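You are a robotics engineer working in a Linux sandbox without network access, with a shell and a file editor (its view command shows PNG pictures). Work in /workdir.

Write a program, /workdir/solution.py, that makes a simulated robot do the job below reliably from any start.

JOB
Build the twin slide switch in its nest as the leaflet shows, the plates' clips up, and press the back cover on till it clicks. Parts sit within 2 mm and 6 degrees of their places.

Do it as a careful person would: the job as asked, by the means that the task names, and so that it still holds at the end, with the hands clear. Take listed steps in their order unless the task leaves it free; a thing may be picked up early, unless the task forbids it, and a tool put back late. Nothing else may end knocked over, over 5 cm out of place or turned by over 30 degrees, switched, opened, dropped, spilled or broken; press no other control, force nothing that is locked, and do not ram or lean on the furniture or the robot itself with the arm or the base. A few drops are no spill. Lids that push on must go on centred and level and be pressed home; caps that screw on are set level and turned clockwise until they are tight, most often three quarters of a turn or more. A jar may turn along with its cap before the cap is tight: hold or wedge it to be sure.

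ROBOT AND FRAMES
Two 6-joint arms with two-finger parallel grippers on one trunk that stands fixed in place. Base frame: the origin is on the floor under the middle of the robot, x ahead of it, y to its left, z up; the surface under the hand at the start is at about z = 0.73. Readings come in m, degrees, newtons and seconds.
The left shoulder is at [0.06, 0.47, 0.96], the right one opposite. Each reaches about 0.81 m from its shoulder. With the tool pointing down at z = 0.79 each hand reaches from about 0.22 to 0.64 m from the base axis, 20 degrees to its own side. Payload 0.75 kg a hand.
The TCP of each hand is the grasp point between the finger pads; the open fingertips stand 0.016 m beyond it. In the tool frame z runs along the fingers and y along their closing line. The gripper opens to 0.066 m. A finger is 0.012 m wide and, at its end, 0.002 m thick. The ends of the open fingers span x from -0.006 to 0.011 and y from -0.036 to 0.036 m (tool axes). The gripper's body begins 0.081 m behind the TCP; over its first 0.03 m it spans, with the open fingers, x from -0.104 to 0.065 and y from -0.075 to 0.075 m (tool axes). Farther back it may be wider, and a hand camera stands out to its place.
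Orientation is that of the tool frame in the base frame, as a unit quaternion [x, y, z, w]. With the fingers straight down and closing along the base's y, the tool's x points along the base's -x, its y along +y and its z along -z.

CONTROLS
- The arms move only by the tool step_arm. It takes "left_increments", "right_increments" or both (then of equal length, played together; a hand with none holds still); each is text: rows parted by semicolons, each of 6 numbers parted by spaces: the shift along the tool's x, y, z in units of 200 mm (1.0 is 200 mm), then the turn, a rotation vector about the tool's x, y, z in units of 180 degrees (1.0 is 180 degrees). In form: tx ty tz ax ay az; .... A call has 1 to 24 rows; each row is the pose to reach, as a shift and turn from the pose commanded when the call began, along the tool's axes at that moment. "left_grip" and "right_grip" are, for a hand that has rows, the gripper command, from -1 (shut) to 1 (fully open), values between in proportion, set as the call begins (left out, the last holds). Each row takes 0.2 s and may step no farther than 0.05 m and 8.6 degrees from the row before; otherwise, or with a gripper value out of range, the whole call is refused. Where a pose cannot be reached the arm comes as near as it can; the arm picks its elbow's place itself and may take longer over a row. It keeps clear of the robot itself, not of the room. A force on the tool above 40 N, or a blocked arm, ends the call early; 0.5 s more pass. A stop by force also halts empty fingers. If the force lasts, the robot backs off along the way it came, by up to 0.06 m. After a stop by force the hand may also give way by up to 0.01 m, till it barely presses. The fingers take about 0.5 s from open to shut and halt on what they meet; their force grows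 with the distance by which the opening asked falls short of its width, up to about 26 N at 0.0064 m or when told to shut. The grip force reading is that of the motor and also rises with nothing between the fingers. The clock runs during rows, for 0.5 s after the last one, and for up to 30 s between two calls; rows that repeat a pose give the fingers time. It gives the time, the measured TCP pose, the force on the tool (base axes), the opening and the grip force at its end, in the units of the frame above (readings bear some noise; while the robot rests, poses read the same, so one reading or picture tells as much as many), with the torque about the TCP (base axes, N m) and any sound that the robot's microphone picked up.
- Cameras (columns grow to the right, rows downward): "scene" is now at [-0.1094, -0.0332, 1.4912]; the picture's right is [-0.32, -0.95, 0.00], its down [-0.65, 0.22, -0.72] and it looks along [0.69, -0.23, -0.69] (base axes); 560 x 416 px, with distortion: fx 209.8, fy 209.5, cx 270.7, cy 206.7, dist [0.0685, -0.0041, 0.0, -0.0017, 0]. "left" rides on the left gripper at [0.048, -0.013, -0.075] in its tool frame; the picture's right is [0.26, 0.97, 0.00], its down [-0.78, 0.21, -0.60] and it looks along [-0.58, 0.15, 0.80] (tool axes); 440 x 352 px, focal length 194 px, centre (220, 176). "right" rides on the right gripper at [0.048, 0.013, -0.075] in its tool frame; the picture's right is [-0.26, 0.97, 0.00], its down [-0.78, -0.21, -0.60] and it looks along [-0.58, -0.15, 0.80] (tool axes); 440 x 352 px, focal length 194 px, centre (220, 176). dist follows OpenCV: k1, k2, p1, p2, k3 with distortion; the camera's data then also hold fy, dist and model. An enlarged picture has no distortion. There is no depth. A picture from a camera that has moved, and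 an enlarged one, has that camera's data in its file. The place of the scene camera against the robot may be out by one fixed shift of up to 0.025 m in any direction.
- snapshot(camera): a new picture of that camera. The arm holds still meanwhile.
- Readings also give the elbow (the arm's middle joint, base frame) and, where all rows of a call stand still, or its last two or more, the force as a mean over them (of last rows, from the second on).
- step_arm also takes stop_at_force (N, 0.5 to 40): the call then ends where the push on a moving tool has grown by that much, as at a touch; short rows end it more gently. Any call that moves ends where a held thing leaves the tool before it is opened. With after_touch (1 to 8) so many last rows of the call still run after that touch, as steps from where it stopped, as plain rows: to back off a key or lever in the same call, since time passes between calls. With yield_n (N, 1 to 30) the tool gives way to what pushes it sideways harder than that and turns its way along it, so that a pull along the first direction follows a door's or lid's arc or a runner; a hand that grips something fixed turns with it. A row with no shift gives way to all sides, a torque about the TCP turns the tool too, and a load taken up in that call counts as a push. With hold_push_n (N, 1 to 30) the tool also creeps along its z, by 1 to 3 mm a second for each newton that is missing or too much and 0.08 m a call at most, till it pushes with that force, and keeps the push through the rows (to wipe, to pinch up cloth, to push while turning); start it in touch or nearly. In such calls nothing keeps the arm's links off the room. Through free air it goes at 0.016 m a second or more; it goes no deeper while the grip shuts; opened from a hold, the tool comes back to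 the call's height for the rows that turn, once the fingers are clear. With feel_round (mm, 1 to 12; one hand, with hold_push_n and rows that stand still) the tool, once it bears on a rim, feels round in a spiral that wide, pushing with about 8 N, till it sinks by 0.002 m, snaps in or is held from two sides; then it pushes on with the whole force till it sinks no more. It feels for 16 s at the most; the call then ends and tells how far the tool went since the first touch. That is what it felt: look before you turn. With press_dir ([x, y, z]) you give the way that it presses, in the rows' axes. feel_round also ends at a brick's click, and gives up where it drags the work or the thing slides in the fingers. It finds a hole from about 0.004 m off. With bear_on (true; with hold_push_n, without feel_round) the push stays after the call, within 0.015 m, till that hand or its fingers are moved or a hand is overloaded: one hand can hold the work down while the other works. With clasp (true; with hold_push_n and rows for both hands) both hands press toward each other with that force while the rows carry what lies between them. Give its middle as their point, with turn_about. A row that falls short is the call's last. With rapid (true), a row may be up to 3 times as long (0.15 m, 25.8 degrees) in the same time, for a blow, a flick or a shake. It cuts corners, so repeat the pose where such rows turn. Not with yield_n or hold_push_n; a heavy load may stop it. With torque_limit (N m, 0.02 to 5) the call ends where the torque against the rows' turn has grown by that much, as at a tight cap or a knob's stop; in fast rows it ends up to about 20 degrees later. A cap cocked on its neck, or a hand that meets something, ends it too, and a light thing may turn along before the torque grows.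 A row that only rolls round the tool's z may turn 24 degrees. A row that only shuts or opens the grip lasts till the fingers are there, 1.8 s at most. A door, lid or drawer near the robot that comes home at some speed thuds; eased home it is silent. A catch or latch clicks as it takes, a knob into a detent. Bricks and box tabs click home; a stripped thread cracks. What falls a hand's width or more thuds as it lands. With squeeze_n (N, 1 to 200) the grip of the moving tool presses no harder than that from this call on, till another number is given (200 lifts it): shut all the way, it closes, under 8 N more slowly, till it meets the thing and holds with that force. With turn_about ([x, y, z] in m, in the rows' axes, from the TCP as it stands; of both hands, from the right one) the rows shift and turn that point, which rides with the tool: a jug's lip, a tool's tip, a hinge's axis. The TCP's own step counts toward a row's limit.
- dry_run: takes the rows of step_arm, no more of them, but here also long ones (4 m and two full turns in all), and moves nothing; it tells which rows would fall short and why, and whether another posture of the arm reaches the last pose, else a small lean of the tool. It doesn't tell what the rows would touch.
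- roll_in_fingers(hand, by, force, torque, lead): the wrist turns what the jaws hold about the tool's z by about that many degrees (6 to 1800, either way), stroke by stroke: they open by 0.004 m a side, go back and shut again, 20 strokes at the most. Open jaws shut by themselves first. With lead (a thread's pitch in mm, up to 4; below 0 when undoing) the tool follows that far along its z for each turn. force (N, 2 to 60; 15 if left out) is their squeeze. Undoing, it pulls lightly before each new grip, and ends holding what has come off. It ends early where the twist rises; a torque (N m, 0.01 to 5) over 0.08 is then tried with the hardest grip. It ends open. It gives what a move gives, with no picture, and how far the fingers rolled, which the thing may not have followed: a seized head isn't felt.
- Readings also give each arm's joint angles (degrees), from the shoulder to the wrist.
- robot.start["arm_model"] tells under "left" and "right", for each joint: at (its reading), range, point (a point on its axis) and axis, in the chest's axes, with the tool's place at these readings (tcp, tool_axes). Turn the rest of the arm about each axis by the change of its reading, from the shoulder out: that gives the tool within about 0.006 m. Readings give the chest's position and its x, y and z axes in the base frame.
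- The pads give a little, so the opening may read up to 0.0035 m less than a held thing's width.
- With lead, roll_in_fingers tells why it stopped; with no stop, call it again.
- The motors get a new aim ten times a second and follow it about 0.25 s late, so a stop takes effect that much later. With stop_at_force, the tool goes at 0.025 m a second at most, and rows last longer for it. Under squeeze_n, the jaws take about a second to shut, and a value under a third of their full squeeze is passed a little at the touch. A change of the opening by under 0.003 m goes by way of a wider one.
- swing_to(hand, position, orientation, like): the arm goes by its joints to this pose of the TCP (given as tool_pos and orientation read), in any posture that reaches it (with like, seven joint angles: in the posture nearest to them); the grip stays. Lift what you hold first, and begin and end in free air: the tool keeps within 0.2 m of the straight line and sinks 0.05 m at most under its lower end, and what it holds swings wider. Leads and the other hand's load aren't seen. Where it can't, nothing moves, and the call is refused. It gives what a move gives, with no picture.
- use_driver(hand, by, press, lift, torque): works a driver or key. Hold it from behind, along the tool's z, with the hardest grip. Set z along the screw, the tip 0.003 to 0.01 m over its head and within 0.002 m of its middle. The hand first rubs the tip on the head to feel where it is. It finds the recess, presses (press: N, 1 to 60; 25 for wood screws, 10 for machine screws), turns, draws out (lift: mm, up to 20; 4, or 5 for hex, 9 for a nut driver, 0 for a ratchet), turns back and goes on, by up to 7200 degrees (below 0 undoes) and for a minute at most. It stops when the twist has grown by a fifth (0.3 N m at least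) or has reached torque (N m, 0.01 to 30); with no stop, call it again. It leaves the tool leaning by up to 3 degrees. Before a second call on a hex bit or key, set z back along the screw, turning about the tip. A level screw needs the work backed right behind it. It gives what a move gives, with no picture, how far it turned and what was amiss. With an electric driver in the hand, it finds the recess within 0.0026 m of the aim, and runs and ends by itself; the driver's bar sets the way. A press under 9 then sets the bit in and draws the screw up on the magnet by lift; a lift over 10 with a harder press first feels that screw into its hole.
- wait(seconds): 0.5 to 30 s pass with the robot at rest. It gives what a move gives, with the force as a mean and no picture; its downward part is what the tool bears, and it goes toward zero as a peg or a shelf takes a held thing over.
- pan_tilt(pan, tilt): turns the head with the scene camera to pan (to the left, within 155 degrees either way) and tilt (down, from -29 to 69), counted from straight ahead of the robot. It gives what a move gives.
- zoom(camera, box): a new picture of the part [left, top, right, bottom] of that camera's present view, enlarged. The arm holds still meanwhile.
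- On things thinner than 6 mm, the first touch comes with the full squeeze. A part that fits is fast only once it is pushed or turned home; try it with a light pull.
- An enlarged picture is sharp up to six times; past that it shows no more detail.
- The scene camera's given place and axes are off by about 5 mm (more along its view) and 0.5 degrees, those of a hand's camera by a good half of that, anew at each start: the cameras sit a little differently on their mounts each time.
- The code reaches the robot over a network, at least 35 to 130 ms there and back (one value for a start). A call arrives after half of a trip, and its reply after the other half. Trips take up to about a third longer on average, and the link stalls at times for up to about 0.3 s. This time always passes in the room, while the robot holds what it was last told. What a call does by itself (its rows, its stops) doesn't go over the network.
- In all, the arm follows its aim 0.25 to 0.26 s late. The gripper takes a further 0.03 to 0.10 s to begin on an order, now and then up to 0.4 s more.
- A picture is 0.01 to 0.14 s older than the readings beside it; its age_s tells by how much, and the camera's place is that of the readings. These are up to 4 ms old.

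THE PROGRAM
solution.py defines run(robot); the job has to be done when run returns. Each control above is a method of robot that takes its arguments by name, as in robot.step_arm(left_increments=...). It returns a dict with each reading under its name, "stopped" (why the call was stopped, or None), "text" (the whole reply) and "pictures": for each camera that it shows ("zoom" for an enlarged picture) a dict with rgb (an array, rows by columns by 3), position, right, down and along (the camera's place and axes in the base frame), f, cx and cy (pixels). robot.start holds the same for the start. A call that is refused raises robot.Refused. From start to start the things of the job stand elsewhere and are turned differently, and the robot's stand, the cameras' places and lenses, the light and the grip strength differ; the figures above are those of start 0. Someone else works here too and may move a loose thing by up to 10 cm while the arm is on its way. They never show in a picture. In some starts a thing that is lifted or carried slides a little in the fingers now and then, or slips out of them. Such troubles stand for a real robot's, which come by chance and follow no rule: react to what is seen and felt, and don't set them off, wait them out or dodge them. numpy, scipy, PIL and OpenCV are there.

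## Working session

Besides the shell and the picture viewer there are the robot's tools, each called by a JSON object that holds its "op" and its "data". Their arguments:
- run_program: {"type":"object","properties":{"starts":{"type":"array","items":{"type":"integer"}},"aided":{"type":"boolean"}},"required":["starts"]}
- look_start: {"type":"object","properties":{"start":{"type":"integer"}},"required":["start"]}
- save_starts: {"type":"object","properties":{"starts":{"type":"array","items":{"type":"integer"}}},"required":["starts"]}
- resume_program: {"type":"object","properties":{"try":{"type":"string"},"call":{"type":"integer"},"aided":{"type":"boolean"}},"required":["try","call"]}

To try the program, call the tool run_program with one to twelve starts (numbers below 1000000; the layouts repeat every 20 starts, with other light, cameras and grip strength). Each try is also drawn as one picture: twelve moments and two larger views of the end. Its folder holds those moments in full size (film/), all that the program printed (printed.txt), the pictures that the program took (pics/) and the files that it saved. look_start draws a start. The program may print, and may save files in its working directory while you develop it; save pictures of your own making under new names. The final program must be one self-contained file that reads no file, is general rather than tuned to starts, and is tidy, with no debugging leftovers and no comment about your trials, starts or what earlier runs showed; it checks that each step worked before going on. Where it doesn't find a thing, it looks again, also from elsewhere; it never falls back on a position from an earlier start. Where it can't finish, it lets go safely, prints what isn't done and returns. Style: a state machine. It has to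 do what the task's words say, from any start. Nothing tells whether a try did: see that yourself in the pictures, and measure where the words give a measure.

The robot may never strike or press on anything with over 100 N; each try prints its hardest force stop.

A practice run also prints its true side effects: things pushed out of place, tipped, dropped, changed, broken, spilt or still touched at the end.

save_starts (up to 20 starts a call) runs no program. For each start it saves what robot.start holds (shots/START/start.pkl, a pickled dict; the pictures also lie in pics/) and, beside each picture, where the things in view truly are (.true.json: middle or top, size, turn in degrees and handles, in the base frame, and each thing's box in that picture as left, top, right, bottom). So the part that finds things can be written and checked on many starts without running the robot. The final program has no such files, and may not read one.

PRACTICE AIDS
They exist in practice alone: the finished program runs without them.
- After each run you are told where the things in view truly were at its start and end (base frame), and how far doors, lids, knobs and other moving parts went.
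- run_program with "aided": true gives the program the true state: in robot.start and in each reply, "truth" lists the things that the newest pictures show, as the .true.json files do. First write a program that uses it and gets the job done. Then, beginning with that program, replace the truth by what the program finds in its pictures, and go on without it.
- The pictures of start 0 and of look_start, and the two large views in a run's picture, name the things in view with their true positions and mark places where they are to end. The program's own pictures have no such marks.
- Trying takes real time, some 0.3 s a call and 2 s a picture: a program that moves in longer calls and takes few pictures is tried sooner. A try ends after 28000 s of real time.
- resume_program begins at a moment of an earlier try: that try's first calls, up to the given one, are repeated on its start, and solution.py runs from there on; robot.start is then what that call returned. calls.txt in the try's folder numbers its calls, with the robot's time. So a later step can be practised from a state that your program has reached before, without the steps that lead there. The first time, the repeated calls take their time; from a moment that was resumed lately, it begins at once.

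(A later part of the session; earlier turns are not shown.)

```bash
cd /workdir && cat src/p3_vision.py
```

```text
# ---------------------------------------------------------------- seeing

# A pose, how well the picture bears it out, the share of its edges in view, and the pose's covariance.
Sighting = namedtuple('Sighting', 'pose quality seen doubt', defaults=(0.0, 0.0, np.eye(6)))
QUALITY = attrgetter('quality')


class Picture:
    """An undistorted picture and the pose of its camera."""

    def __init__(self, data):
        self.rgb = np.asarray(data['rgb'])[..., :3].astype(np.float32)
        self.size = np.array(self.rgb.shape[1::-1])
        self.focal, self.middle = data['f'], np.array([data['cx'], data['cy']]) - 0.5
        self.pose = shift(data['position'])
        axes = np.array([data['right'], data['down'], data['along']]).T
        self.pose[:3, :3] = Rotation.from_matrix(axes).as_matrix()
        self.smooth = cv2.GaussianBlur(self.rgb, (0, 0), 0.8)
        self.maps = None

    @property
    def eye(self):
        return self.pose[:3, 3]

    def pixels(self, points):
        local = apply(inverse(self.pose), points)
        return self.middle + self.focal * local[..., :2] / np.maximum(local[..., 2:], 0.005)

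    def scale(self, point):
        """The size of a pixel at a point."""
        return (point - self.eye) @ self.pose[:3, 2] / self.focal

    def rays(self, pixels):
        flat = (pixels - self.middle) / self.focal
        return np.concatenate([flat, np.ones_like(flat[..., :1])], -1) @ self.pose[:3, :3].T

    def ground(self, pixels, height):
        rays = self.rays(pixels)
        return self.eye + rays * (height - self.eye[2]) / rays[..., 2:]

    def slide(self, pose, point, rise):
        """The pose, moved along the line of sight to a point till it has risen by that much."""
        return shift((self.eye - point) * rise / (self.eye - point)[2]) @ pose

    def shows(self, pixels, border=3):
        return np.all((pixels > border) & (pixels < self.size - 1 - border), -1)

    def silhouette(self, things, grow=0):
        """A mask of the (shape, pose) pairs, grown by some pixels."""
        mask = np.zeros(self.rgb.shape[:2], np.uint8)
        for shape, pose in things:
            for corners in self.pixels(apply(pose, shape.corners)):
                hull = cv2.convexHull(np.round(corners * 8).astype(np.int32))
                cv2.fillConvexPoly(mask, hull, 1, shift=3)
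        return cv2.dilate(mask, np.ones((2 * int(grow) + 1,) * 2, np.uint8)) > 0

    def colour(self, name):
        """How much each pixel has the named colour, judged against the green mat around it."""
        if self.maps is None:
            logs = np.log(self.smooth + 8)
            tone = np.dstack([logs.mean(2), logs[..., 0] - logs[..., 1], logs[..., 2] - logs[..., 1]])
            greenish = (np.abs(tone[..., 1] + tone[..., 2] + 0.34) < 0.12) & (tone[..., 1] < 0.05) & (tone[..., 2] < -0.03)
            usual = np.median(tone[greenish], 0) if greenish.mean() > 0.02 else np.array([4.8, -0.17, -0.16])
            weight = (norm((tone - usual) * [0.12, 1, 1]) < 0.08).astype(np.float32)[..., None]
            sums = cv2.resize(np.dstack([tone * weight, weight]), None, fx=1 / 8, fy=1 / 8, interpolation=cv2.INTER_AREA)
            sums = cv2.resize(cv2.GaussianBlur(sums, (0, 0), 5), tuple(self.size))
            light, a, b = np.moveaxis(tone - (sums[..., :3] + 0.02 * usual) / (sums[..., 3:] + 0.02), 2, 0)
            strength, hue = np.hypot(a - 0.16, b - 0.14), np.arctan2(b - 0.14, a - 0.16) / DEG
            greyness = 0.78 * a + 0.62 * b
            dull = ramp(-strength, -0.22, 0.1)
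            warm = ramp(strength, 0.2, 0.12) * ramp(hue, -85, 20) * ramp(-hue, -30, 20)
            maps = {'green': ramp(-greyness, 0.13, 0.1),
                    'red': warm * ramp(hue, -19, 10),
                    'brown': warm * ramp(-hue, 17, 10),
                    'dark': np.maximum(dull * ramp(greyness, 0.09, 0.08) * ramp(-light, 0, 0.4), ramp(-light, 1.1, 0.4)),
                    'pale': dull * ramp(greyness, 0.075, 0.07) * ramp(light, -0.6, 0.4),
                    'mat': ramp(-np.hypot(a, b), -0.11, 0.08) * ramp(light, -1.1, 0.3)}
            self.maps = {key: value.astype(np.float32) for key, value in maps.items()}
        return self.maps[name]


def zoom(robot, camera, pose, points):
    """An enlarged picture of the points, by a camera that has about this pose."""
    view = robot.start['pictures'][camera]
    size = np.array(np.shape(view['rgb'])[1::-1])
    local = apply(inverse(pose), np.reshape(points, (-1, 3)))
    flat = local[:, :2] / np.maximum(local[:, 2:], 0.02)
    pixels = np.clip(view['f'] * flat + (view['cx'], view['cy']), 0, size)
    half = np.clip(np.max(np.ptp(pixels, axis=0) / size), 1 / 6, 1) * size / 2
    middle = np.clip((pixels.min(0) + pixels.max(0)) / 2, half, size - half)
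    box = np.round(np.r_[middle - half, middle + half]).astype(int).tolist()
    return Picture(robot.zoom(camera=camera, box=box)['pictures']['zoom'])


def cube(centre, half):
    return centre + half * np.array(list(product((-1, 1), repeat=3)))


def sample(image, pixels):
    pixels = pixels.astype(np.float32)
    return cv2.remap(image, pixels[..., 0], pixels[..., 1], cv2.INTER_LINEAR, borderMode=cv2.BORDER_REPLICATE)


def edges_in_view(picture, shape, pose, others):
    """The shape's edge points that the picture shows, and their share of those that it could show."""
    points, along, weight = shape.face.edges(apply(inverse(pose), picture.eye))
    world = apply(pose, points)
    keep = picture.shows(picture.pixels(world))
    for other, other_pose in others:
        back = inverse(other_pose)
        grow = 0.6 * MM if isinstance(other, Fingers) else 0.3 * MM
        keep &= ~other.hides(apply(back, world), apply(back, picture.eye), grow)
    return points[keep], along[keep], weight[keep], weight[keep].sum() / max(weight.sum(), 1e-9)


def edge_normals(picture, pose, points, along):
    pixels = picture.pixels(apply(pose, points))
    tangent = picture.pixels(apply(pose, points + 0.1 * MM * along)) - pixels
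    return pixels, tangent[:, ::-1] * [-1, 1] / (norm(tangent)[:, None] + 1e-12)


def nearest_edges(picture, pixels, normals, reach, colour, outline):
    """For each pixel, the distance along its normal to a picture edge and that edge's contrast.
    The normals point outward, and on the outline an edge where the thing's colour ends is preferred."""
    steps = np.arange(-np.ceil(reach) - 1, np.ceil(reach) + 1.5, 0.5)
    lines = pixels[:, None] + normals[:, None] * steps[:, None]
    tangent = (normals[:, ::-1] * [1, -1])[:, None]
    profile = sum(sample(picture.smooth, lines + side * tangent) for side in (-2, 0, 2)) / 3
    slope = norm(profile[:, 2:] - profile[:, :-2]) / np.sqrt(profile[:, 1:-1].mean(2) / 100 + 0.1)
    peaks = (slope[:, 1:-1] >= slope[:, 2:]) & (slope[:, 1:-1] > slope[:, :-2])
    inner, outer = (sample(picture.colour(colour), lines[:, 2:-2] + side * normals[:, None]) for side in (-2, 2))
    liking = np.exp(1.5 * outline[:, None] * (inner - outer) - (steps[2:-2] / reach) ** 2)
    best = np.argmax(np.sqrt(slope[:, 1:-1]) * peaks * liking, 1)
    row = np.arange(len(pixels))
    a, b, c = (slope[row, best + k] for k in range(3))
    return steps[best + 2] + np.clip(0.25 * (a - c) / np.minimum(a - 2 * b + c, -1e-6), -1, 1), b * peaks[row, best]


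def fit(picture, shape, colour, pose, spread, others=(), reach=2.5, prior=None, axes=np.eye(3)):
    """Draws a pose onto the picture's edges within reach (mm). The spread says how far the pose
    may lie from the prior: along the axes in mm, then about them in degrees."""
    prior = pose if prior is None else prior
    stiffness = 1 / (np.array(spread) * UNITS) ** 2
    scale = picture.scale(apply(pose, shape.centre))
    wide, tight = max(reach * MM / scale, 2.5), max(0.5 * MM / scale, 1.5)
    for span in np.maximum(np.geomspace(wide, 0.7 * tight, 8), tight):
        points, along, weight, seen = edges_in_view(picture, shape, pose, others)
        if len(points) < 12:
            return Sighting(pose)
        pixels, normals = edge_normals(picture, pose, points, along)
        miss, contrast = nearest_edges(picture, pixels, normals, span, colour, weight == 1)
        centre, world = apply(pose, shape.centre), apply(pose, points)
        push = np.c_[normals * picture.focal, -np.sum(normals * (pixels - picture.middle), 1)]
        push = push @ picture.pose[:3, :3].T / (picture.scale(world) * picture.focal)[:, None]
        rates = np.c_[push @ axes, np.cross(world - centre, push) @ axes]
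        astray = np.r_[(centre - apply(prior, shape.centre)) @ axes, rotvec(pose @ inverse(prior)) @ axes]
        trust = 0.25 * weight * np.minimum(contrast / 12, 1) / (1 + (0.35 * MM / scale) ** 2)
        step = np.zeros(6)
        for width in (0.7, 0.4, 0.3):
            w = trust / (1 + ((miss - rates @ step) / (width * span)) ** 2) ** 2
            evidence = rates.T @ (rates * w[:, None])
            step = np.linalg.solve(evidence + np.diag(stiffness), rates.T @ (w * miss) - stiffness * astray)
        pose = shift(axes @ step[:3]) @ turn(axes @ step[3:], centre) @ pose
    found = ramp(contrast, 4, 4) * np.exp(-((miss - rates @ step) / (0.7 * tight)) ** 2)
    return Sighting(pose, np.sum(weight * found) / weight.sum(), seen, inverse(evidence + np.eye(6)))


def measure(picture, shape, colour, poses, spread, others, axes=np.eye(3), wide=(4, 4, 4, 10, 10, 10), least=0.65):
    """Fits a thing close to one of the poses that it should have, or within the wide spread of the
    first if that matches clearly better and moves its edges by the least distance (mm)."""
    pose, centre = poses[0], apply(poses[0], shape.centre)
    near = max((fit(picture, shape, colour, start, spread, others, 2.0, axes=axes) for start in poses), key=QUALITY)
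    starts = [near.pose, shift(wide[2] * MM * axes[:, 2]) @ pose]
    starts += [turn(side * wide[3 + k] * DEG * axes[:, k], centre) @ pose for k in (0, 1) for side in (-1.2, 1.2)]
    far = max((fit(picture, shape, colour, start, wide, others, 3.5, pose, axes) for start in starts), key=QUALITY)
    points, along, weight, _ = edges_in_view(picture, shape, near.pose, others)
    pixels, normals = edge_normals(picture, near.pose, points, along)
    apart = np.sum((picture.pixels(apply(far.pose, points)) - pixels) * normals, 1) * picture.scale(centre)
    apart = np.sqrt(np.sum(weight * apart ** 2) / max(weight.sum(), 1))
    dbg('    near %.2f far %.2f apart %.2f' % (near.quality, far.quality, apart / MM), np.r_[(apply(far.pose, shape.centre) - apply(near.pose, shape.centre)) @ axes, rotvec(far.pose @ inverse(near.pose)) @ axes] / UNITS)  #DBG
    return far if far.quality > near.quality + 0.12 and apart > least * MM else near


def colour_match(picture, shape, pose, colour, others):
    """How much more of the colour lies inside the shape's outline than just outside it, on its worst sides."""
    centre = apply(pose, shape.centre)
    band = max(2.5 * MM / picture.scale(centre), 2)
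    inside, outside = picture.silhouette([(shape.face, pose)]), ~picture.silhouette([(shape, pose)])
    depth, distance = (cv2.distanceTransform(mask.astype(np.uint8), cv2.DIST_L2, 3) for mask in (inside, outside))
    v, u = np.nonzero((depth + distance > 1) & (depth + distance <= 1 + band))
    keep = np.ones(len(u), bool)
    for other, other_pose in others if len(u) else ():
        if norm(apply(other_pose, other.centre) - centre) < 0.15:
            back = inverse(other_pose)
            near = picture.eye + picture.rays(np.c_[u, v]) * picture.scale(centre) * picture.focal
            keep &= ~other.hides(apply(back, near), apply(back, picture.eye), 0.6 * MM)
    u, v = u[keep], v[keep]
    column, row = picture.pixels(centre)
    sector = (np.arctan2(v - row, u - column) // (np.pi / 4)) % 8
    amount, within = picture.colour(colour)[v, u], inside[v, u]
    contrasts = np.sort([amount[(sector == k) & within].mean() - amount[(sector == k) & ~within].mean()
                         for k in range(8) if min(np.sum((sector == k) & within), np.sum((sector == k) & ~within)) > 5])
    return (contrasts.mean() + contrasts[:2].mean()) / 2 if len(contrasts) > 2 else 0.0


def isolation(picture, shape, pose, others):
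    """The share of bare mat and known things around the shape; it is small for a piece of something larger."""
    band = max(2 * MM / picture.scale(apply(pose, shape.centre)), 2)
    ring = picture.silhouette([(shape, pose)], 2.5 * band) & ~picture.silhouette([(shape, pose)], band)
    return np.r_[np.maximum(picture.colour('mat'), picture.silhouette(others, band))[ring], 1].mean()


def match_templates(picture, shape, colour, poses, radius, others):
    """Slides each pose across the picture by up to the radius; gives (score, pose) for its best place."""
    centre = apply(poses[0], shape.centre)
    cell = max(0.9 * MM, picture.scale(centre))
    shrink, span = picture.scale(centre) / cell, int(radius / cell) + 1
    half = span + int(1.6 * shape.radius / cell) + 12
    origin = picture.pixels(centre) * shrink - half
    grid = (np.dstack(np.mgrid[:2 * half + 1, :2 * half + 1][::-1]) + origin) / shrink
    blocked = picture.silhouette([(other, pose) for other, pose in others
                                  if isinstance(other, Fingers) or apply(pose, other.centre)[2] > centre[2] + 25 * MM], 2 / shrink)
    free = picture.shows(grid, 1) & (sample(blocked.astype(np.float32), grid) < 0.5)
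    patch = sample(cv2.GaussianBlur(picture.rgb, (0, 0), 0.7 / shrink), grid)
    dx, dy = (cv2.Sobel(np.sqrt(patch + 10), cv2.CV_32F, *order) / 8 for order in ((1, 0), (0, 1)))
    size = np.sqrt(np.sum(dx * dx + dy * dy, 2)) + 1e-6
    maps = []
    for heading in np.arange(12) * np.pi / 12:
        agree = (norm(dx * np.cos(heading) + dy * np.sin(heading)) / size) ** 8 * np.minimum(size / 0.4, 1)
        agree = cv2.dilate(np.where(free, agree, 0.3).astype(np.float32), np.ones((3, 3), np.uint8))
        maps.append(cv2.GaussianBlur(agree, (0, 0), 0.9))
    maps.append(np.where(free, sample(picture.colour(colour), grid), 0.35).astype(np.float32))
    windows = np.lib.stride_tricks.sliding_window_view(np.array(maps), (2 * span + 1,) * 2, (1, 2))
    probes = np.mgrid[-1:1:19j, -1:1:19j].reshape(2, -1).T * (shape.radius + 3 * MM) / picture.scale(centre)
    results = []
    for pose in poses:
        middle, back = apply(pose, shape.centre), inverse(pose)
        eye = apply(back, picture.eye)
        points, along, weight = shape.face.edges(eye, 1 + len(shape.face.point) // 170)
        pixels, normals = edge_normals(picture, pose, points, along)
        layer = np.round(np.arctan2(normals[:, 1], normals[:, 0]) / np.pi * 12).astype(int) % 12
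        spots = picture.pixels(middle) + probes
        far = apply(back, picture.eye + 3 * picture.rays(spots))
        inside = shape.hides(far, eye)
        ring = shape.hides(far, eye, 3.5 * MM) & ~inside
        pixels = np.r_[pixels, spots[inside], spots[ring]]
        layer = np.r_[layer, np.full(inside.sum() + ring.sum(), 12)]
        weight = np.r_[weight / weight.sum(), inside[inside] * 0.6 / inside.sum(), ring[ring] * -0.6 / ring.sum()]
        u, v = np.clip(np.round(pixels * shrink - origin).astype(int) - span, 0, 2 * (half - span)).T
        score = np.tensordot(weight.astype(np.float32), windows[layer, v, u], 1)
        best = np.array(np.unravel_index(score.argmax(), score.shape))[::-1] - span
        moved = picture.ground(picture.pixels(middle) + best / shrink, middle[2])
        results.append((score.max(), shift(moved - middle) @ pose))
    return results


def search(picture, shape, colour, poses, radius, spread, others=(), tries=5):
    """The best sighting of a shape that lies within the radius of one of the poses."""
    results = sorted(match_templates(picture, shape, colour, poses, radius, others), key=lambda r: -r[0])
    best, tried = Sighting(poses[0]), []
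    for score, pose in results:
        if len(tried) == tries or score < 0.7 * results[0][0]:
            break
        if any(angle(pose, old) < 12 * DEG and norm(pose[:3, 3] - old[:3, 3]) < 5 * MM for old in tried):
            continue
        tried.append(pose)
        found = fit(picture, shape, colour, pose, spread, others, 3.5)
        quality = 0.6 * found.quality + 0.4 * colour_match(picture, shape, found.pose, colour, others)
        best = max(best, found._replace(quality=quality * min(1, 0.3 + found.seen)), key=QUALITY)
    return best._replace(quality=best.quality * min(1, isolation(picture, shape, best.pose, others) / 0.85))
```

```bash
cd /workdir && cat src/p4_arm.py
```

```text
# ---------------------------------------------------------------- the arms

class Trouble(Exception):
    """A step didn't work."""


class Arm:
    """One arm with its soft joints and its hand camera.

    The true joint angles differ from their readings, and the arm's base from its place on the map.
    A Kalman filter learns these biases from every sight of a known thing. Public poses are true poses.
    """
    LIMITS = np.array([[-168, -98, 2, -168, 15, -168], [168, 68.5, 170, 168, 120, 168]]) * DEG
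    STIFFNESS = np.array([170, 170, 250, 60, 60, 30])
    REACH = 0.597
    OPEN = 66 * MM
    RUN_UP = 21 * MM

    def __init__(self, robot, side):
        self.robot, self.side = robot, side
        model = robot.start['arm_model'][side]
        shoulder, elbow, wrist = np.array(model['point'])[[1, 3, 5]]
        self.shoulder = shoulder + robot.start['chest position']
        self.upper, self.lower, self.hand = norm(np.array([elbow - shoulder, wrist - elbow, model['tcp'] - wrist]))
        ahead = (wrist - shoulder) * [1, 1, 0]
        self.bend = np.arctan2((elbow - shoulder) @ ahead / norm(ahead), (elbow - shoulder)[2]) - model['at'][1] * DEG
        self.signs = np.array([-1, 1, 1, -1, 1, -1]) if side == 'left' else np.ones(6)
        self.bias = np.zeros(9)
        self.doubt = np.diag(np.r_[np.array([0.7, 0.6, 0.8, 2, 1.2, 2]) * DEG, np.array([15, 15, 1]) * MM] ** 2)
        self.extra_lag = np.zeros((2, 6))
        self.command = self.aim = self.travel = None
        self.heard_click = False
        self.note(robot.start)
        self.mount = inverse(self.read) @ Picture(robot.start['pictures'][side]).pose
        self.camera = self.mount

    # kinematics

    def forward(self, q):
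        """The read pose of the tool at these joint angles, and its Jacobian."""
        links = (shift(self.shoulder), np.eye(4), shift(self.upper * turn(self.bend * Y)[:3, 2]),
                 shift(self.lower * Z), np.eye(4), np.eye(4))
        pose, axes, pivots = np.eye(4), [], []
        for link, axis, value in zip(links, (Z, Y, Y, Z, Y, Z), q):
            pose = pose @ link @ turn(value * axis)
            axes.append(pose[:3, :3] @ axis)
            pivots.append(pose[:3, 3])
        pose = pose @ shift(self.hand * Z)
        return pose, np.c_[np.cross(axes, pose[:3, 3] - pivots), axes].T

    def joints(self, poses):
        """The joint angles for any number of true poses, and the wrist's distance from the shoulder."""
        axes = poses[..., :3, :3]
        wrist = poses[..., :3, 3] - self.bias[6:] - self.hand * axes[..., 2] - self.shoulder
        reach = norm(wrist)
        cosine = (np.minimum(reach, self.REACH + 5 * MM) ** 2 - self.upper ** 2 - self.lower ** 2)
        elbow = np.arccos(np.clip(cosine / (2 * self.upper * self.lower), -1, 1))
        yaw = np.arctan2(wrist[..., 1], wrist[..., 0])
        raised = np.arccos(wrist[..., 2] / reach) - np.arctan2(self.lower * np.sin(elbow),
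                                                               self.upper + self.lower * np.cos(elbow))
        ahead = np.stack([np.cos(yaw), np.sin(yaw), 0 * yaw], -1)
        sin, cos = np.sin(raised + elbow)[..., None], np.cos(raised + elbow)[..., None]
        M = np.stack([ahead * cos - Z * sin, np.cross(Z, ahead), ahead * sin + Z * cos], -2) @ axes
        q = np.stack([yaw, raised - self.bend, elbow + self.bend, np.arctan2(M[..., 1, 2], M[..., 0, 2]),
                      np.arccos(np.clip(M[..., 2, 2], -1, 1)), np.arctan2(M[..., 2, 1], -M[..., 2, 0])], -1)
        return q - self.bias[:6], reach

    def strain(self, poses):
        """How awkward poses are for this arm; infinite where it can't take them."""
        q, reach = self.joints(poses)
        within = np.all((q > self.LIMITS[0]) & (q < self.LIMITS[1]), -1) & (reach < self.REACH) & (reach > 0.27)
        eye = (poses @ self.mount[:, 3])[..., :3] - poses[..., :3, 3]
        awkward = np.stack([(reach - 0.56) / 0.03, (q[..., 1] / DEG - 62) / 6, (np.abs(q[..., 5]) / DEG - 150) / 20,
                            np.arccos(np.clip(-poses[..., 2, 2], -1, 1)) / (35 * DEG), (0.85 - eye[..., 2] / norm(eye)) / 0.3])
        return np.where(within, np.sum(np.maximum(awkward, 0) ** 2, 0), np.inf)

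    def true(self, q):
        return shift(self.bias[6:]) @ self.forward(q + self.bias[:6])[0]

    @property
    def pose(self):
        return self.true(self.q)

    def sway(self, point):
        """How the biases move a point that is seen from the hand, and how they turn the view."""
        rates = self.forward(self.q + self.bias[:6])[1]
        rates[:3] += np.cross(rates[3:].T, point - self.pose[:3, 3]).T
        return np.c_[rates, np.eye(6, 3)]

    def spread(self, point):
        """How far a thing at that point may seem shifted (mm) and turned (degrees) to the hand's camera."""
        rates = self.sway(point)
        return np.sqrt(np.diag(rates @ self.doubt @ rates.T)) / UNITS

    def learn(self, seen, known, doubt):
        """Corrects the biases by a thing that was seen in one pose and is known to have another.
        Tells whether the two agree well enough to be believed."""
        rates, miss = self.sway(seen[:3, 3]), difference(known, seen)
        weight = inverse(rates @ self.doubt @ rates.T + doubt)
        dbg('  learn', self.side, miss / UNITS, 'chi %.0f' % (miss @ weight @ miss), 'sd', np.sqrt(np.diag(doubt)) / UNITS)  #DBG
        if miss @ weight @ miss > 40:
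            self.doubt *= 2
            return False
        gain = self.doubt @ rates.T @ weight
        self.bias += gain @ miss
        self.doubt += np.diag(np.r_[[0.05 * DEG] * 6, [0.2 * MM] * 3] ** 2) - gain @ rates @ self.doubt
        dbg('    bias', self.bias[:6] / DEG, self.bias[6:] / MM)  #DBG
        return True

    # readings and pictures

    def note(self, reply):
        self.heard_click |= any(sound in str(reply.get('heard')) for sound in ('snap', 'click'))
        dbg('  HEARD', reply['heard']) if reply.get('heard') else None  #DBG
        self.gap = reply[f'{self.side}_finger_gap']
        self.read = shift(reply[f'{self.side}_tool_pos'])
        self.read[:3, :3] = Rotation.from_quat(reply[f'{self.side}_orientation']).as_matrix()
        q = np.delete(reply[f'{self.side}_joint angles'], 2) * DEG * self.signs
        pose, jacobian = self.forward(q)
        self.q = q + least_change(jacobian, difference(self.read, pose), 0.03 * MM, 0.04 * DEG, np.full(6, 0.04 * DEG))

    def look(self, points):
        self.note(self.robot.wait(seconds=0.5))
        picture = zoom(self.robot, self.side, self.pose @ self.mount, points)
        picture.pose = self.pose @ self.camera
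        return picture

    def fingers(self):
        return Fingers(self.gap), self.pose

    def calibrate(self):
        """Finds out where the camera sits on its mount, from a picture of the fingers."""
        fingers = Fingers(self.gap)
        picture = self.look(apply(self.pose, fingers.point[fingers.point[:, 2] > -12 * MM] * [1.3, 1.15, 1.5]))
        starts = [self.pose @ shift(3 * MM * step) for step in np.r_[[0 * X], np.eye(3), -np.eye(3)]]
        spread = (4, 4, 4, 0.25, 0.25, 0.25)
        found = max((fit(picture, fingers, 'dark', pose, spread, reach=4, prior=self.pose) for pose in starts), key=QUALITY)
        if found.quality > 0.4:
            self.camera = inverse(found.pose) @ picture.pose
        return found.quality > 0.4

    # moves

    def lag(self, q, way):
        """How far the command must lie beyond the joints to move them each way (-1, 1) or to hold them (0)."""
        lever = self.forward(q)[1][2]
        upper, lower = np.sin(q[1] + self.bend), np.sin(q[1] + q[2])
        sag = np.array([0, -0.68 - 1.14 * upper, 0.31 - 0.76 * lower, 1.75 * lever[3], 1.55 * lever[4], 0])
        friction = np.array([0.15, 0.75 + 0.6 * upper, 0.35, 0.15, 0.25, 0.13])
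        return (sag + way * friction) * DEG + ((1 - way) * self.extra_lag[0] + (1 + way) * self.extra_lag[1]) / 2

    def swing(self, q):
        pose = self.forward(q)[0]
        reply = self.robot.swing_to(hand=self.side, position=pose[:3, 3].tolist(),
                                    orientation=Rotation.from_matrix(pose[:3, :3]).as_quat().tolist(),
                                    like=np.insert(q * self.signs / DEG, 2, 0).tolist())
        self.command = pose
        self.check(reply)

    def check(self, reply):
        self.note(reply)
        if reply['stopped']:
            dbg('  STOPPED', reply['stopped'])  #DBG
            raise Trouble(f'the {self.side} arm was held up')

    def relax(self):
        """Commands the joints to stay where they are, so that they neither creep nor press."""
        self.swing(self.q + self.lag(self.q, 0))

    def play(self, commands, **options):
        """Sends commanded poses as rows of step_arm."""
        rows = []
        for before, after in zip([self.command] + commands, commands):
            count = 1 + int(max(norm(after[:3, 3] - before[:3, 3]) / 0.045, angle(after, before) / (8.3 * DEG)))
            rows += [blend(before, after, (k + 1) / count) for k in range(count)]
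        for first in range(0, len(rows), 24):
            steps = [inverse(self.command) @ row for row in rows[first:first + 24]]
            text = '; '.join(' '.join(f'{v:.7f}' for v in np.r_[T[:3, 3] / 0.2, rotvec(T) / np.pi]) for T in steps)
            reply = self.robot.step_arm(**{f'{self.side}_increments': text}, **options)
            self.command = self.command @ steps[-1]
            self.check(reply)

    def glide(self, path, **options):
        """Follows true poses with the joints' friction taken up, and comes to rest at the last."""
        joints = self.joints(np.array(path))[0]
        ways = np.clip(np.diff(np.r_[[self.q], joints], axis=0) / (0.03 * DEG), -1, 1)
        stops = [(self.q, ways[0]), *zip(joints, ways), *[(joints[-1], ways[-1])] * 2, (joints[-1], 0)]
        self.play([self.forward(q + self.lag(q, way))[0] for q, way in stops], **options)

    def line(self, target, step=8 * MM, **options):
        start = self.pose
        count = 1 + int(max(norm(target[:3, 3] - start[:3, 3]) / step, angle(target, start) / (4 * DEG)))
        self.glide([blend(start, target, (k + 1) / count) for k in range(count)], **options)

    def rise(self, height, **options):
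        self.line(shift(height * Z) @ self.pose, **options)

    def lower_to(self, target, learn=0.0):
        """Comes straight down onto a nearby pose, as exactly as the arm can.

        A joint only keeps a steady lag behind its command while it turns, so all six are kept turning,
        the quick wrist joints as little as that allows. In free air, a share of the miss can be learnt.
        """
        self.aim = self.joints(target)[0]
        rates = self.forward(self.aim)[1]
        travels = np.array([(yaw, 0, elbow, 0, 0, 0) for yaw in (-0.4, -0.25, 0.25, 0.4) for elbow in np.arange(-4, -1.1, 0.2)]) * DEG
        travels[:, [1, 3, 4]] = np.linalg.solve(rates[:3, [1, 3, 4]], (-self.RUN_UP * Z - travels @ rates[:3].T).T).T
        wrist = np.abs(travels[:, 3:5]) / DEG
        travel = self.travel = travels[np.argmin(norm(wrist) + 4 * np.maximum(0.7 - wrist, 0).sum(1) - 0.1 * travels[:, 2] / DEG)]
        roll = rates[5] @ travel / -rates[5, 5]
        travel[5] = np.copysign(max(abs(roll), 0.6 * DEG), roll)
        way = np.sign(travel)
        self.swing(self.aim - travel + self.lag(self.aim, -way))
        self.swing(self.aim + self.lag(self.aim, way))
        if learn:
            dbg('  swing end', difference(self.pose, target) / UNITS)  #DBG
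            self.note(self.robot.wait(seconds=0.5))
            self.extra_lag += learn * np.array([way < 0, way > 0]) * np.clip(self.aim - self.q, -DEG, DEG)
        dbg('  lower_to miss', difference(self.pose, target) / UNITS, 'q', np.round(self.q / DEG), 'travel', travel / DEG)  #DBG

    def touch_down(self, depth):
        """Carries the last descent on in small steps, till the tool has sunk by that depth or is held up."""
        floor = self.pose[2, 3] - depth
        while self.pose[2, 3] > floor:
            before = self.read[2, 3]
            self.aim = self.aim + self.travel * 3 * MM / self.RUN_UP
            self.swing(self.aim + self.lag(self.aim, np.sign(self.travel)))
            dbg('  sink miss', difference(self.read, self.forward(self.aim)[0]) / UNITS)  #DBG
            if self.read[2, 3] > max(before - 1.2 * MM, self.forward(self.aim)[0][2, 3] + 6.5 * MM):
                break

    def bearing(self, q, force):
        """The joint command with which a tool that is held up at q pushes straight down with about that force."""
        torques = self.forward(q)[1][2] * -force
        return q + self.lag(q, np.clip(2 * torques, -1, 1)) + torques / self.STIFFNESS

    def press(self, q, force):
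        self.play([self.forward(self.bearing(q, force))[0]] * 3)

    def rub(self, middle, moves, force):
        """Bears down lightly while the wrist leads the tool through moves (x, y, twist) about a pose."""
        q = self.joints(middle)[0]
        turns = np.linalg.solve(self.forward(q)[1][[0, 1, 5], 3:], np.transpose(moves)).T
        self.play([self.forward(self.bearing(q, force) + np.r_[0, 0, 0, wrist])[0] for wrist in turns])
        self.aim = self.q

    def circle(self, middle, radius):
        """Rubs once round a pose, so that a part on a rim slips in."""
        phase = np.arange(11) * np.pi / 4 + radius / MM * 4
        self.rub(middle, np.c_[radius * np.cos(phase), radius * np.sin(phase), 0.8 * DEG * np.sin(1.7 * phase)], 1.5)

    def sweep(self, middle, way, lead, width, force):
        """Rubs to and fro along a line in ever shorter strokes. In spite of friction, they end at the lead."""
        rows = np.arange(1, 23 if width < 5 * MM else 47)
        strokes = np.minimum(1.2 * (1 - rows / rows[-1]), 1) * width * np.sin(rows * np.pi / 4)
        self.rub(middle, np.outer(lead + np.r_[strokes, 0, 0], way * (1, 1, 0)), force)

    def jaws(self, gap):
        """Opens or shuts the fingers where the tool stands."""
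        self.play([self.command], **self.grip(gap))

    def grip(self, gap):
        return {f'{self.side}_grip': float(np.clip(2 * gap / self.OPEN - 1, -1, 1))}


def least_change(jacobian, miss, shift_slack, turn_slack, freedom):
    """The joint change that makes up a miss of the tool, by weighted least squares."""
    rates = jacobian * freedom
    return freedom * (rates.T @ np.linalg.solve(rates @ rates.T + np.diag(np.repeat([shift_slack, turn_slack], 3) ** 2), miss))
```

```bash
cd /workdir && cat src/p5_plan.py
```

```text
# ---------------------------------------------------------------- kinds of things and their grasps

# Where to grip, in a part's frame (mm): the closing line, the width there, the point that the fingers
# aim at, how low and how far past that point their tips may go, the range of leans (degrees, counted
# toward the camera's side), a cost, and whether the part can be seated when it is held like this.
Hold = namedtuple('Hold', 'closing width aim floor depth leans cost final', defaults=(0, False))


class Kind:
    """A kind of thing: its looks, the ways it can lie (tilts in degrees) and a table of grasps."""

    def __init__(self, name, shape, colour, tilts=((0, 0),), holds=()):
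        self.name, self.shape, self.colour = name, shape, colour
        self.rests = [self.grounded(turn(np.r_[tilt, 0] * DEG) @ shift(-shape.centre), 0) for tilt in tilts]
        grasps = []
        for hold in holds:
            for lean, flip in product(np.arange(hold.leans[0], hold.leans[1] + 1, 5) * DEG, (1, -1)):
                along = np.cross(flip * hold.closing, Z) * np.sin(lean) - Z * np.cos(lean)
                room = (hold.aim[2] - hold.floor) * MM - Fingers.HALF_WIDTH * abs(np.sin(lean))
                depth = min(room / max(np.cos(lean), 0.01), hold.depth * MM) if abs(lean) < 60 * DEG else hold.depth * MM
                pose = shift(np.array(hold.aim) * MM + depth * along)
                pose[:3, :3] = np.array([np.cross(flip * hold.closing, along), flip * hold.closing, along]).T
                grasps.append((pose @ shift(-Fingers.TIP), hold.width * MM, hold.cost, hold.final))
        if grasps:
            self.grasps, self.widths, self.costs, self.finals = map(np.array, zip(*grasps))

    def bottom(self, pose):
        return apply(pose, self.shape.corners)[..., 2].min()

    def grounded(self, pose, height):
        """The pose, raised or lowered till the lowest corner has this height."""
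        return above(pose, height - self.bottom(pose))

    def lying(self, spot, rests=None, step=15):
        """Poses at a spot, for each way of lying and each heading."""
        return [shift(spot) @ turn(heading * DEG * Z) @ rest for rest in (self.rests if rests is None else rests)
                for heading in range(0, 180 if rest[2, 2] > 0.99 and self.shape is not PLATE else 360, step)]

    def levelled(self, pose):
        """The pose, turned into the nearest way of lying if there is one within a few degrees."""
        ups = [(rest @ flip)[2, :3] for rest in self.rests for flip in (np.eye(4), HALF_TURN)]
        up = pose[:3, :3] @ max(ups, key=lambda u: u @ pose[2, :3])
        return turn(np.cross(up, Z), apply(pose, self.shape.centre)) @ pose if up[2] > np.cos(9 * DEG) else pose


class Thing:
    """A thing on the map. Its slack says how far off its pose may be (mm, degrees)."""

    def __init__(self, kind, pose):
        self.kind, self.pose = kind, pose
        self.slack = np.array([6, 6, 0.7, 0.4, 0.4, 3])

    @property
    def centre(self):
        return apply(self.pose, self.kind.shape.centre)

    @property
    def body(self):
        return self.kind.shape, self.pose


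FRAME_HOLDS = (Hold(X, 54, (0, 0, 14), 7, 7, (-45, 45), final=True),
               *(Hold(Y, 58.6, (x, 0, 14), 7, 7, (-45, 45), 3) for x in (-19.5, 19.5)))
SLIDER_HOLDS = (Hold(Y, 16.8, (0, 0, 22), 15.5, 6, (-80, 80), final=True),
                Hold(Y, 16.8, (0, 0, 25), 17.5, 6, (-30, 30), 2, final=True),
                Hold(X, 42, (0, 0, 19), 13, 3, (-140, 140), 1))
PLATE_HOLDS = (Hold(Y, 16.9, (0, 0, 4.5), 0.3, 4.2, (-35, 35), final=True),
               Hold(X, 37.2, (0, 0, 2.4), 0.3, 2.1, (-55, 55), 1))
TERMINAL_HOLDS = (Hold(Y, 16.8, (0, 0, 5), 1, 4, (-45, 45), final=True),
                  Hold(X, 46.8, (0, 0, 4.2), 1, 3, (-100, 100), 1))
COVER_HOLDS = (Hold(X, 58.6, (0, 0, 17), 11, 6, (5, 45), final=True),
               Hold(X, 58.6, (0, 0, 17), 11, 6, (-45, 0)), Hold(Y, 63.4, (0, 0, 17), 11, 6, (-45, 45), 12))
SLIDER_TILTS = ((0, 0), (0, 40), (90, 0), (180, 0))
THE_NEST = Kind('nest', NEST, 'pale')
THE_RACK = Kind('rack', RACK, 'brown')
THE_HOLDER = Kind('holder', HOLDER, 'brown')
THE_FRAME = Kind('frame', FRAME, 'dark', holds=FRAME_HOLDS)
RED_SLIDER = Kind('red slider', SLIDER, 'red', SLIDER_TILTS, SLIDER_HOLDS)
GREEN_SLIDER = Kind('green slider', SLIDER, 'green', SLIDER_TILTS, SLIDER_HOLDS)
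A_PLATE = Kind('switch plate', PLATE, 'pale', ((0, 0), (40, 0), (-40, 0)), PLATE_HOLDS)
A_TERMINAL = Kind('terminal block', TERMINAL, 'brown', ((0, 0), (90, 0)), TERMINAL_HOLDS)
THE_COVER = Kind('back cover', COVER, 'pale', holds=COVER_HOLDS)

# The leaflet's steps, in mm: each part's seat across the nest and over its foot; the heights at which the part
# enters and is let go; how much higher than that it need not be lowered further, and is still sure to be in;
# how far it may lie off its seat along the channels; how far a fault must move its edges to be believed.
# The nest's y points away from the robot, and a plate's x toward its clip.
Step = namedtuple('Step', 'kind across height entry release stop margin play notice')
STEPS = (Step(THE_FRAME, 0, 15.8, 18.8, 15.8, 0.7, 1.8, 2, 0.65),
         *(Step(kind, across, 5.6, 22.4, 15.5, -3, 1.8, 4, 1.2) for kind, across in ((RED_SLIDER, 18), (GREEN_SLIDER, -18))),
         *(Step(A_PLATE, across, 27.6, 36.4, 27.6, 0.7, 4.5, 0.9, 0.15) for across in (18, -18)),
         *(Step(A_TERMINAL, across, 33, 36.4, 33, 1.3, 1.8, 2, 0.65) for across in (18, -18)),
         Step(THE_COVER, 0, 21.4, 36.4, 22, 0.1, 4.5, np.inf, 0.65))


# ---------------------------------------------------------------- the map of the bench

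class Bench:
    """What the scene camera has found on the bench, and how high things stand everywhere."""
    CORNER, CELLS = np.array([0.12, -0.66]), (720, 1320)
    GRID = CORNER + np.dstack(np.mgrid[:CELLS[0]:2, :CELLS[1]:2]) * MM

    def __init__(self, robot):
        self.robot = robot
        self.fixtures, self.seated, self.loose = [], [], []
        self.letdowns = []  # kinds and places that were mapped but proved of no use
        self.camera, self.overview, self.close_ups = None, None, {}
        self.clutter = np.zeros(self.CELLS, np.float32)
        self.mat = np.ones(self.GRID.shape[:2], bool)

    @property
    def things(self):
        return self.fixtures + self.seated + self.loose

    def bodies(self, without=None):
        return [thing.body for thing in self.things if thing is not without]

    def close_up(self, spot):
        """The enlarged picture of the patch of bench that the spot lies in."""
        patch = min(product((0.33, 0.55), (-0.36, -0.12, 0.12, 0.36)), key=lambda middle: norm(middle - spot[:2]))
        if patch not in self.close_ups:
            self.close_ups[patch] = zoom(self.robot, 'scene', self.camera, cube(np.r_[patch, BENCH], 30 * MM))
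        return self.close_ups[patch]

    def from_above(self, image, height):
        return sample(image, self.overview.pixels(np.dstack([self.GRID, np.full(self.GRID.shape[:2], BENCH + height)])))

    def blobs(self, kind):
        """Spots where the overview shows the kind's colour, the likeliest first."""
        overview = self.overview
        known = [thing.body for thing in self.things if thing not in self.fixtures or thing.kind.colour == kind.colour]
        colour = self.from_above(overview.colour(kind.colour) * ~overview.silhouette(known, 1), kind.shape.centre[2] + 4 * MM)
        ground = self.from_above(np.maximum(overview.colour('mat'), overview.silhouette(self.bodies(), 1)), 0)
        size = kind.shape.radius / (5 * MM)
        score = cv2.GaussianBlur(colour, (0, 0), size) - cv2.GaussianBlur(colour, (0, 0), size * 2)
        score *= ramp(cv2.GaussianBlur(ground, (0, 0), size * 3), 0.3, 0.3)
        score *= np.all(np.abs(self.GRID - (0.45, 0)) < (0.26, 0.54), 2)
        peaks = (score == cv2.dilate(score, np.ones((int(size) * 4 + 1,) * 2, np.uint8))) & (score > 0.04)
        return self.GRID[peaks][np.argsort(-score[peaks])]

    def find(self, kind):
        """Looks closely at the likeliest spots for one more thing of a kind."""
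        best, least = None, -np.inf
        for x, y in self.blobs(kind)[:8]:
            spot = np.array([x, y, self.ground(x, y)])
            picture = self.close_up(spot)
            found = search(picture, kind.shape, kind.colour, kind.lying(spot), 12 * MM + kind.shape.radius / 4,
                           (20, 20, 12, 2, 2, 10), self.bodies())
            thing = Thing(kind, kind.levelled(found.pose))
            poses = [picture.slide(thing.pose, thing.centre, level - kind.bottom(thing.pose)) for level in self.levels(spot)]
            thing.pose = min(poses, key=lambda pose: self.misfit(kind.shape, pose) - pose[2, 3] / 100)
            score = found.quality - 0.2 * sum(other is kind and norm(thing.centre - place) < 20 * MM for other, place in self.letdowns)
            if found.quality > 0.35 and score > least and all(norm(thing.centre - other.centre) > 12 * MM for other in self.loose):
                best, least = thing, score
            if least > 0.78:
                break
        return [best] if best else []

    def survey(self, kinds, pan):
        """Maps the fixtures, one loose thing for each of the kinds, and whatever else is in the way.
        Things in the nest are hard to see from afar and stay on the map."""
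        self.robot.pan_tilt(pan=pan, tilt=50)
        self.camera = Picture(self.robot.snapshot(camera='scene')['pictures']['scene']).pose
        overview = zoom(self.robot, 'scene', self.camera, [(x, y, BENCH) for x in (0.35, 0.7) for y in (-0.5, 0.5)])
        self.overview, self.close_ups, self.loose = overview, {}, self.strays
        if not self.fixtures:
            self.fixtures = self.find(THE_NEST)
        for kind in (THE_RACK, THE_HOLDER):
            if self.fixtures and kind not in [thing.kind for thing in self.fixtures]:
                self.fixtures += self.find(kind)
        for thing in self.fixtures:
            thing.pose = facing_away(thing.pose)
        for kind in sorted(kinds, key=lambda kind: -kind.shape.radius):
            if sum(thing.kind is kind for thing in self.loose) < kinds.count(kind):
                self.loose += self.find(kind)
        free = cv2.medianBlur(np.maximum(overview.colour('mat'), overview.silhouette(self.bodies(), 3)), 5)
        self.mat = self.from_above(free, 0) > 0.4
        solid, clutter = np.maximum.accumulate(self.mat), np.zeros(self.mat.shape, np.float32)
        for height in np.array([2, 8, 16, 26, 40, 60, 90, 130, 200]) * MM:
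            solid = solid & (self.from_above(free, height) < 0.4)
            clutter[solid] = height
        self.clutter = cv2.resize(clutter, self.CELLS[::-1], interpolation=cv2.INTER_NEAREST)

    @property
    def nest(self):
        return self.fixtures[0]

    @property
    def strays(self):
        """The loose things that lie in the nest."""
        return [thing for thing in self.loose if self.support(thing.centre) is self.nest]

    def support(self, point, margin=0.0):
        """The fixture under a point, if any."""
        for thing in self.fixtures:
            if np.all(np.abs(apply(inverse(thing.pose), point))[:2] < thing.kind.shape.high.max(0)[:2] + margin):
                return thing

    def move(self, thing, pose):
        """Corrects a thing's pose, along with those of the things on it."""
        riders = [other for other in self.seated + self.loose if self.support(other.centre) is thing]
        correction = pose @ inverse(thing.pose)
        for other in [thing] + riders:
            other.pose = correction @ other.pose

    def ground(self, x, y):
        """The height of the bench or of a fixture's top at a spot."""
        thing = self.support((x, y, BENCH))
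        if thing is None:
            return BENCH
        shape, local = thing.kind.shape, apply(inverse(thing.pose), (x, y, BENCH))
        under = np.all((shape.low - 2 * MM < local)[:, :2] & (local < shape.high + 2 * MM)[:, :2], 1)
        return BENCH + shape.high[under, 2].max(initial=0)

    def levels(self, point):
        """The heights at which a thing may lie around a point."""
        fixture = self.support(point, 8 * MM)
        return BENCH + np.unique(np.r_[0, fixture.kind.shape.high[:, 2] if fixture else 0])

    def misfit(self, shape, pose):
        """By how much more than a trifle a loose thing would float or cut into what it lies on."""
        points = apply(pose, shape.point)
        gaps = [points[:, 2] - BENCH]
        for thing in self.fixtures + self.seated:
            other, there = thing.body
            if norm(thing.centre - pose[:3, 3]) < 0.1:
                gaps += [other.distance(apply(inverse(there), points)), shape.distance(apply(inverse(pose) @ there, other.point))]
        gap = np.concatenate(gaps).min()
        return max(gap - 2 * MM, -2 * (gap + MM), 0)

    def relief(self, without=None):
        """The heights of the known things over the bench, on a grid of millimetres."""
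        heights = np.zeros(self.CELLS, np.float32)
        boxes = [corners for shape, pose in self.bodies(without) for corners in apply(pose, shape.corners)]
        for corners in sorted(boxes, key=lambda c: c[:, 2].max()):
            cells = np.round((corners[:, :2] - self.CORNER)[:, ::-1] / MM * 8).astype(np.int32)
            cv2.fillConvexPoly(heights, cv2.convexHull(cells), float(corners[:, 2].max() - BENCH), shift=3)
        return heights

    def free_spots(self, without):
        """Bare spots on the mat within reach of both arms, of the left and of the right."""
        bare = self.mat & (self.relief(without)[::2, ::2] == 0)
        room = np.minimum(cv2.distanceTransform(bare.astype(np.uint8), cv2.DIST_L2, 5) * 2 * MM, 70 * MM)
        return [np.r_[self.GRID.reshape(-1, 2)[np.argmax(room - 0.2 * norm(self.GRID - wish))], BENCH]
                for wish in ((0.33, 0), (0.38, 0.2), (0.38, -0.2))]


# ---------------------------------------------------------------- planning

def hand_points():
    """Points on the shut hand in the tool frame: x, y, z, the finger's side, and the room they need."""
    rows = [(x, side * y, 16 - back, side, 0.05 * back) for side in (-1, 1) for back in (0, 4, 8, 13, 20, 30, 45, 65)
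            for x in (-1.8 - 0.367 * back, 3, 8 + 0.198 * back) for y in (0.1 * back, 1.5 + 0.45 * back)]
    rows += [(x, y, -81, 0, 6) for x in (-25, 25) for y in (-75, -50, 50, 75)]
    rows += [(x, y, -81, 0, 6) for x in (-104, -80, -55, 45, 65) for y in (-28, 0, 28)]
    rows += [(x, y, z, 0, 6) for z in (-125, -200) for x, y in ((-104, 0), (65, 0), (0, -75), (0, 75))]
    return np.array(rows) * [MM, MM, MM, 1, MM]


def pointing(offset):
    """Poses of the tool, with all headings, leans and rolls, that bring a point of its frame to the origin."""
    return np.array([turn(heading * DEG * Z) @ turn((180 + lean) * DEG * Y) @ turn(roll * DEG * Z) @ shift(-offset)
                     for heading in range(0, 360, 20) for lean in range(5, 50, 5) for roll in range(0, 360, 30)])


class Space:
    """The room that a hand has among the things on the bench and before the robot's own deck."""
    HAND = hand_points()
    DECK_EDGE, DECK_HEIGHT = 0.21, 0.13

    def __init__(self, bench, without=None):
        relief = bench.relief(without)
        relief[:int((self.DECK_EDGE - bench.CORNER[0]) / MM)] = self.DECK_HEIGHT
        self.close, self.near, self.far = (cv2.dilate(heights, cv2.getStructuringElement(cv2.MORPH_ELLIPSE, (size, size)))
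                                           for heights, size in ((relief, 3), (relief, 9), (np.maximum(relief, bench.clutter), 21)))
        self.clutter = bench.clutter

    def depths(self, points, poses, maps):
        """How deep the points of the tool lie under each map, at each pose (mm)."""
        world = points @ np.swapaxes(poses[:, :3, :3], 1, 2) + poses[:, None, :3, 3]
        u, v = np.clip(np.round((world[..., :2] - Bench.CORNER) / MM).astype(int), 0, np.array(Bench.CELLS) - 1).T
        return [(BENCH + heights[u, v].T - world[..., 2]) / MM for heights in maps]

    def cost(self, arm, poses, gaps):
        """What it costs the arm to come down onto each pose with the fingers that far apart."""
        cost = arm.strain(poses)
        able = np.isfinite(cost)
        points = self.HAND[:, :3] + np.broadcast_to(gaps, cost.shape)[able][:, None, None] / 2 * self.HAND[:, 3:4] * Y
        close, near, clutter = (np.maximum((depth + self.HAND[:, 4] / MM).max(1), 0)
                                for depth in self.depths(points, poses[able], (self.close, self.near, self.clutter)))
        cost[able] += np.where(close < 4, 3 * close, np.inf) + 0.15 * np.minimum(near, 8) + 0.2 * np.minimum(clutter, 40)
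        return cost

    def path(self, arm, target):
        """A way to a pose through free air: by the joints, lifted and drawn in as far as is needed."""
        start, goal = arm.q, arm.joints(target)[0]
        count = 3 + int(np.max(np.abs(goal - start) / DEG / (2.8, 3, 5, 6, 6, 6.5)))
        shares = np.interp(np.arange(1, count + 1), (0, 1, count - 1, count), (0, 0.5 / (count - 1), 1 - 0.5 / (count - 1), 1))
        direct = np.array([arm.true(start + share * (goal - start)) for share in shares])
        inward = (arm.shoulder - direct[:, :3, 3]) * [1, 1, 0]
        hump = np.minimum(2 * np.sin(np.pi * shares), 1)[:, None]
        points = np.r_[self.HAND[:, :3] + arm.gap / 2 * self.HAND[:, 3:4] * Y, cube(15 * MM * Z, 25 * MM)]
        options = []
        for lift, pull in product((0, 20, 45, 80), (10, 50, 100)):
            path = direct.copy()
            path[:, :3, 3] += hump * (lift * Z + pull * inward / norm(inward)[:, None]) * MM
            crowding = np.maximum(self.depths(points, path, [self.far])[0].max(1) + 15, 0).sum()
            options.append((crowding + 30 * np.isinf(arm.strain(path)).sum() + 0.1 * (lift + pull), path))
        return list(min(options, key=lambda option: option[0])[1])


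Pick = namedtuple('Pick', 'cost arm pose grasp width opening final twist')


class Route:
    """The cheapest ways to get a part to its seat, if need be by laying it down and gripping it anew."""
    REGRASP = 4.0
    # How far a grasp may be slanted, or twisted so that the jaws swivel the part (degrees), and at what cost.
    SKEWS = ((0, 0, 0), (-7, 0, 6), (7, 0, 6), (0, -15, 25), (0, 15, 25), (0, -30, 35), (0, 30, 35))

    def __init__(self, bench, arms, part, seats):
        self.arms, self.part, self.kind, self.seats = arms, part, part.kind, np.reshape(seats, (-1, 4, 4))
        self.space = Space(bench, part)
        kind, spots = part.kind, bench.free_spots(part)
        poses = sum((kind.lying(spot, kind.rests[:1], 30) for spot in spots), kind.lying(spots[0], kind.rests[1:], 30))
        self.stops = np.array([pose @ flip for pose in poses for flip in (np.eye(4), HALF_TURN)])
        upright = self.stops[:, 2, 2] > 0.99
        self.toll = np.where(upright, self.REGRASP, 2 * self.REGRASP)
        at_stop = np.array([self.space.cost(arm, self.stops[:, None] @ kind.grasps, kind.widths + 10 * MM) for arm in arms])
        at_seat = np.array([self.seat_costs(arm, kind.grasps, kind.widths, kind.finals).min(0, initial=np.inf)
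                            for arm in arms])
        self.from_stop = np.where(upright, 100.0 if len(seats) else 0.0, 200.0)
        for _ in range(3):
            self.onward = np.minimum(at_seat, (at_stop + (self.toll + self.from_stop)[:, None]).min(1))
            self.from_stop = np.minimum(self.from_stop, (at_stop + kind.costs + self.onward[:, None]).min((0, 2)))

    def seat_costs(self, arm, grasps, widths, allowed):
        return np.where(allowed, 1.5 * self.space.cost(arm, self.seats[:, None] @ grasps, widths + 4 * MM), np.inf)

    def best_pick(self, pose, present=None, liking=0, doubt=0):
        """The best grasp of the part where it lies, with some liking for the present arm and its pose."""
        kind, picks = self.kind, []
        level = np.abs((pose @ kind.grasps)[:, 2, 1]) < 0.26
        for (arm, onward), (slant, twist, toll) in product(zip(self.arms, self.onward), self.SKEWS):
            swivel = turn(twist * DEG * Z, apply(pose, kind.shape.centre))
            poses = swivel @ pose @ kind.grasps @ turn(slant * DEG * X, Fingers.TIP) @ shift(-0.06 * abs(slant) * MM * Z)
            change = np.minimum([angle(T, arm.pose) / (20 * DEG) for T in poses], 1.5) if arm is present else 2
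            allowed = level & (kind.widths < (20 * MM if twist else Arm.OPEN))
            extra = np.where(allowed, kind.costs + onward + toll + liking * change + doubt, np.inf)
            shut = self.space.cost(arm, poses, kind.widths + 4 * MM)
            for room in (12, 6):
                openings = np.minimum(kind.widths + (room + abs(twist) / 2) * MM, Arm.OPEN)
                costs = np.maximum(self.space.cost(arm, poses, openings), shut) + extra + 0.15 * (12 - room)
                k = costs.argmin()
                picks.append(Pick(costs[k], arm, poses[k], kind.grasps[k], kind.widths[k], openings[k], kind.finals[k], twist))
        return min(picks, key=lambda pick: pick.cost)

    def destination(self, arm, grasp, width, may_seat):
        """Where a part that is held like this should go, if need be back to where it lay:
        its pose there, and whether that is its seat."""
        at_seat = self.seat_costs(arm, grasp[None], width, may_seat)[:, 0]
        at_stop = self.space.cost(arm, self.stops @ grasp, width + 10 * MM) + self.toll + self.from_stop
        best = np.r_[at_seat, at_stop, 1000].argmin()
        return np.r_[self.seats, self.stops, [self.part.pose]][best], best < len(at_seat)
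```

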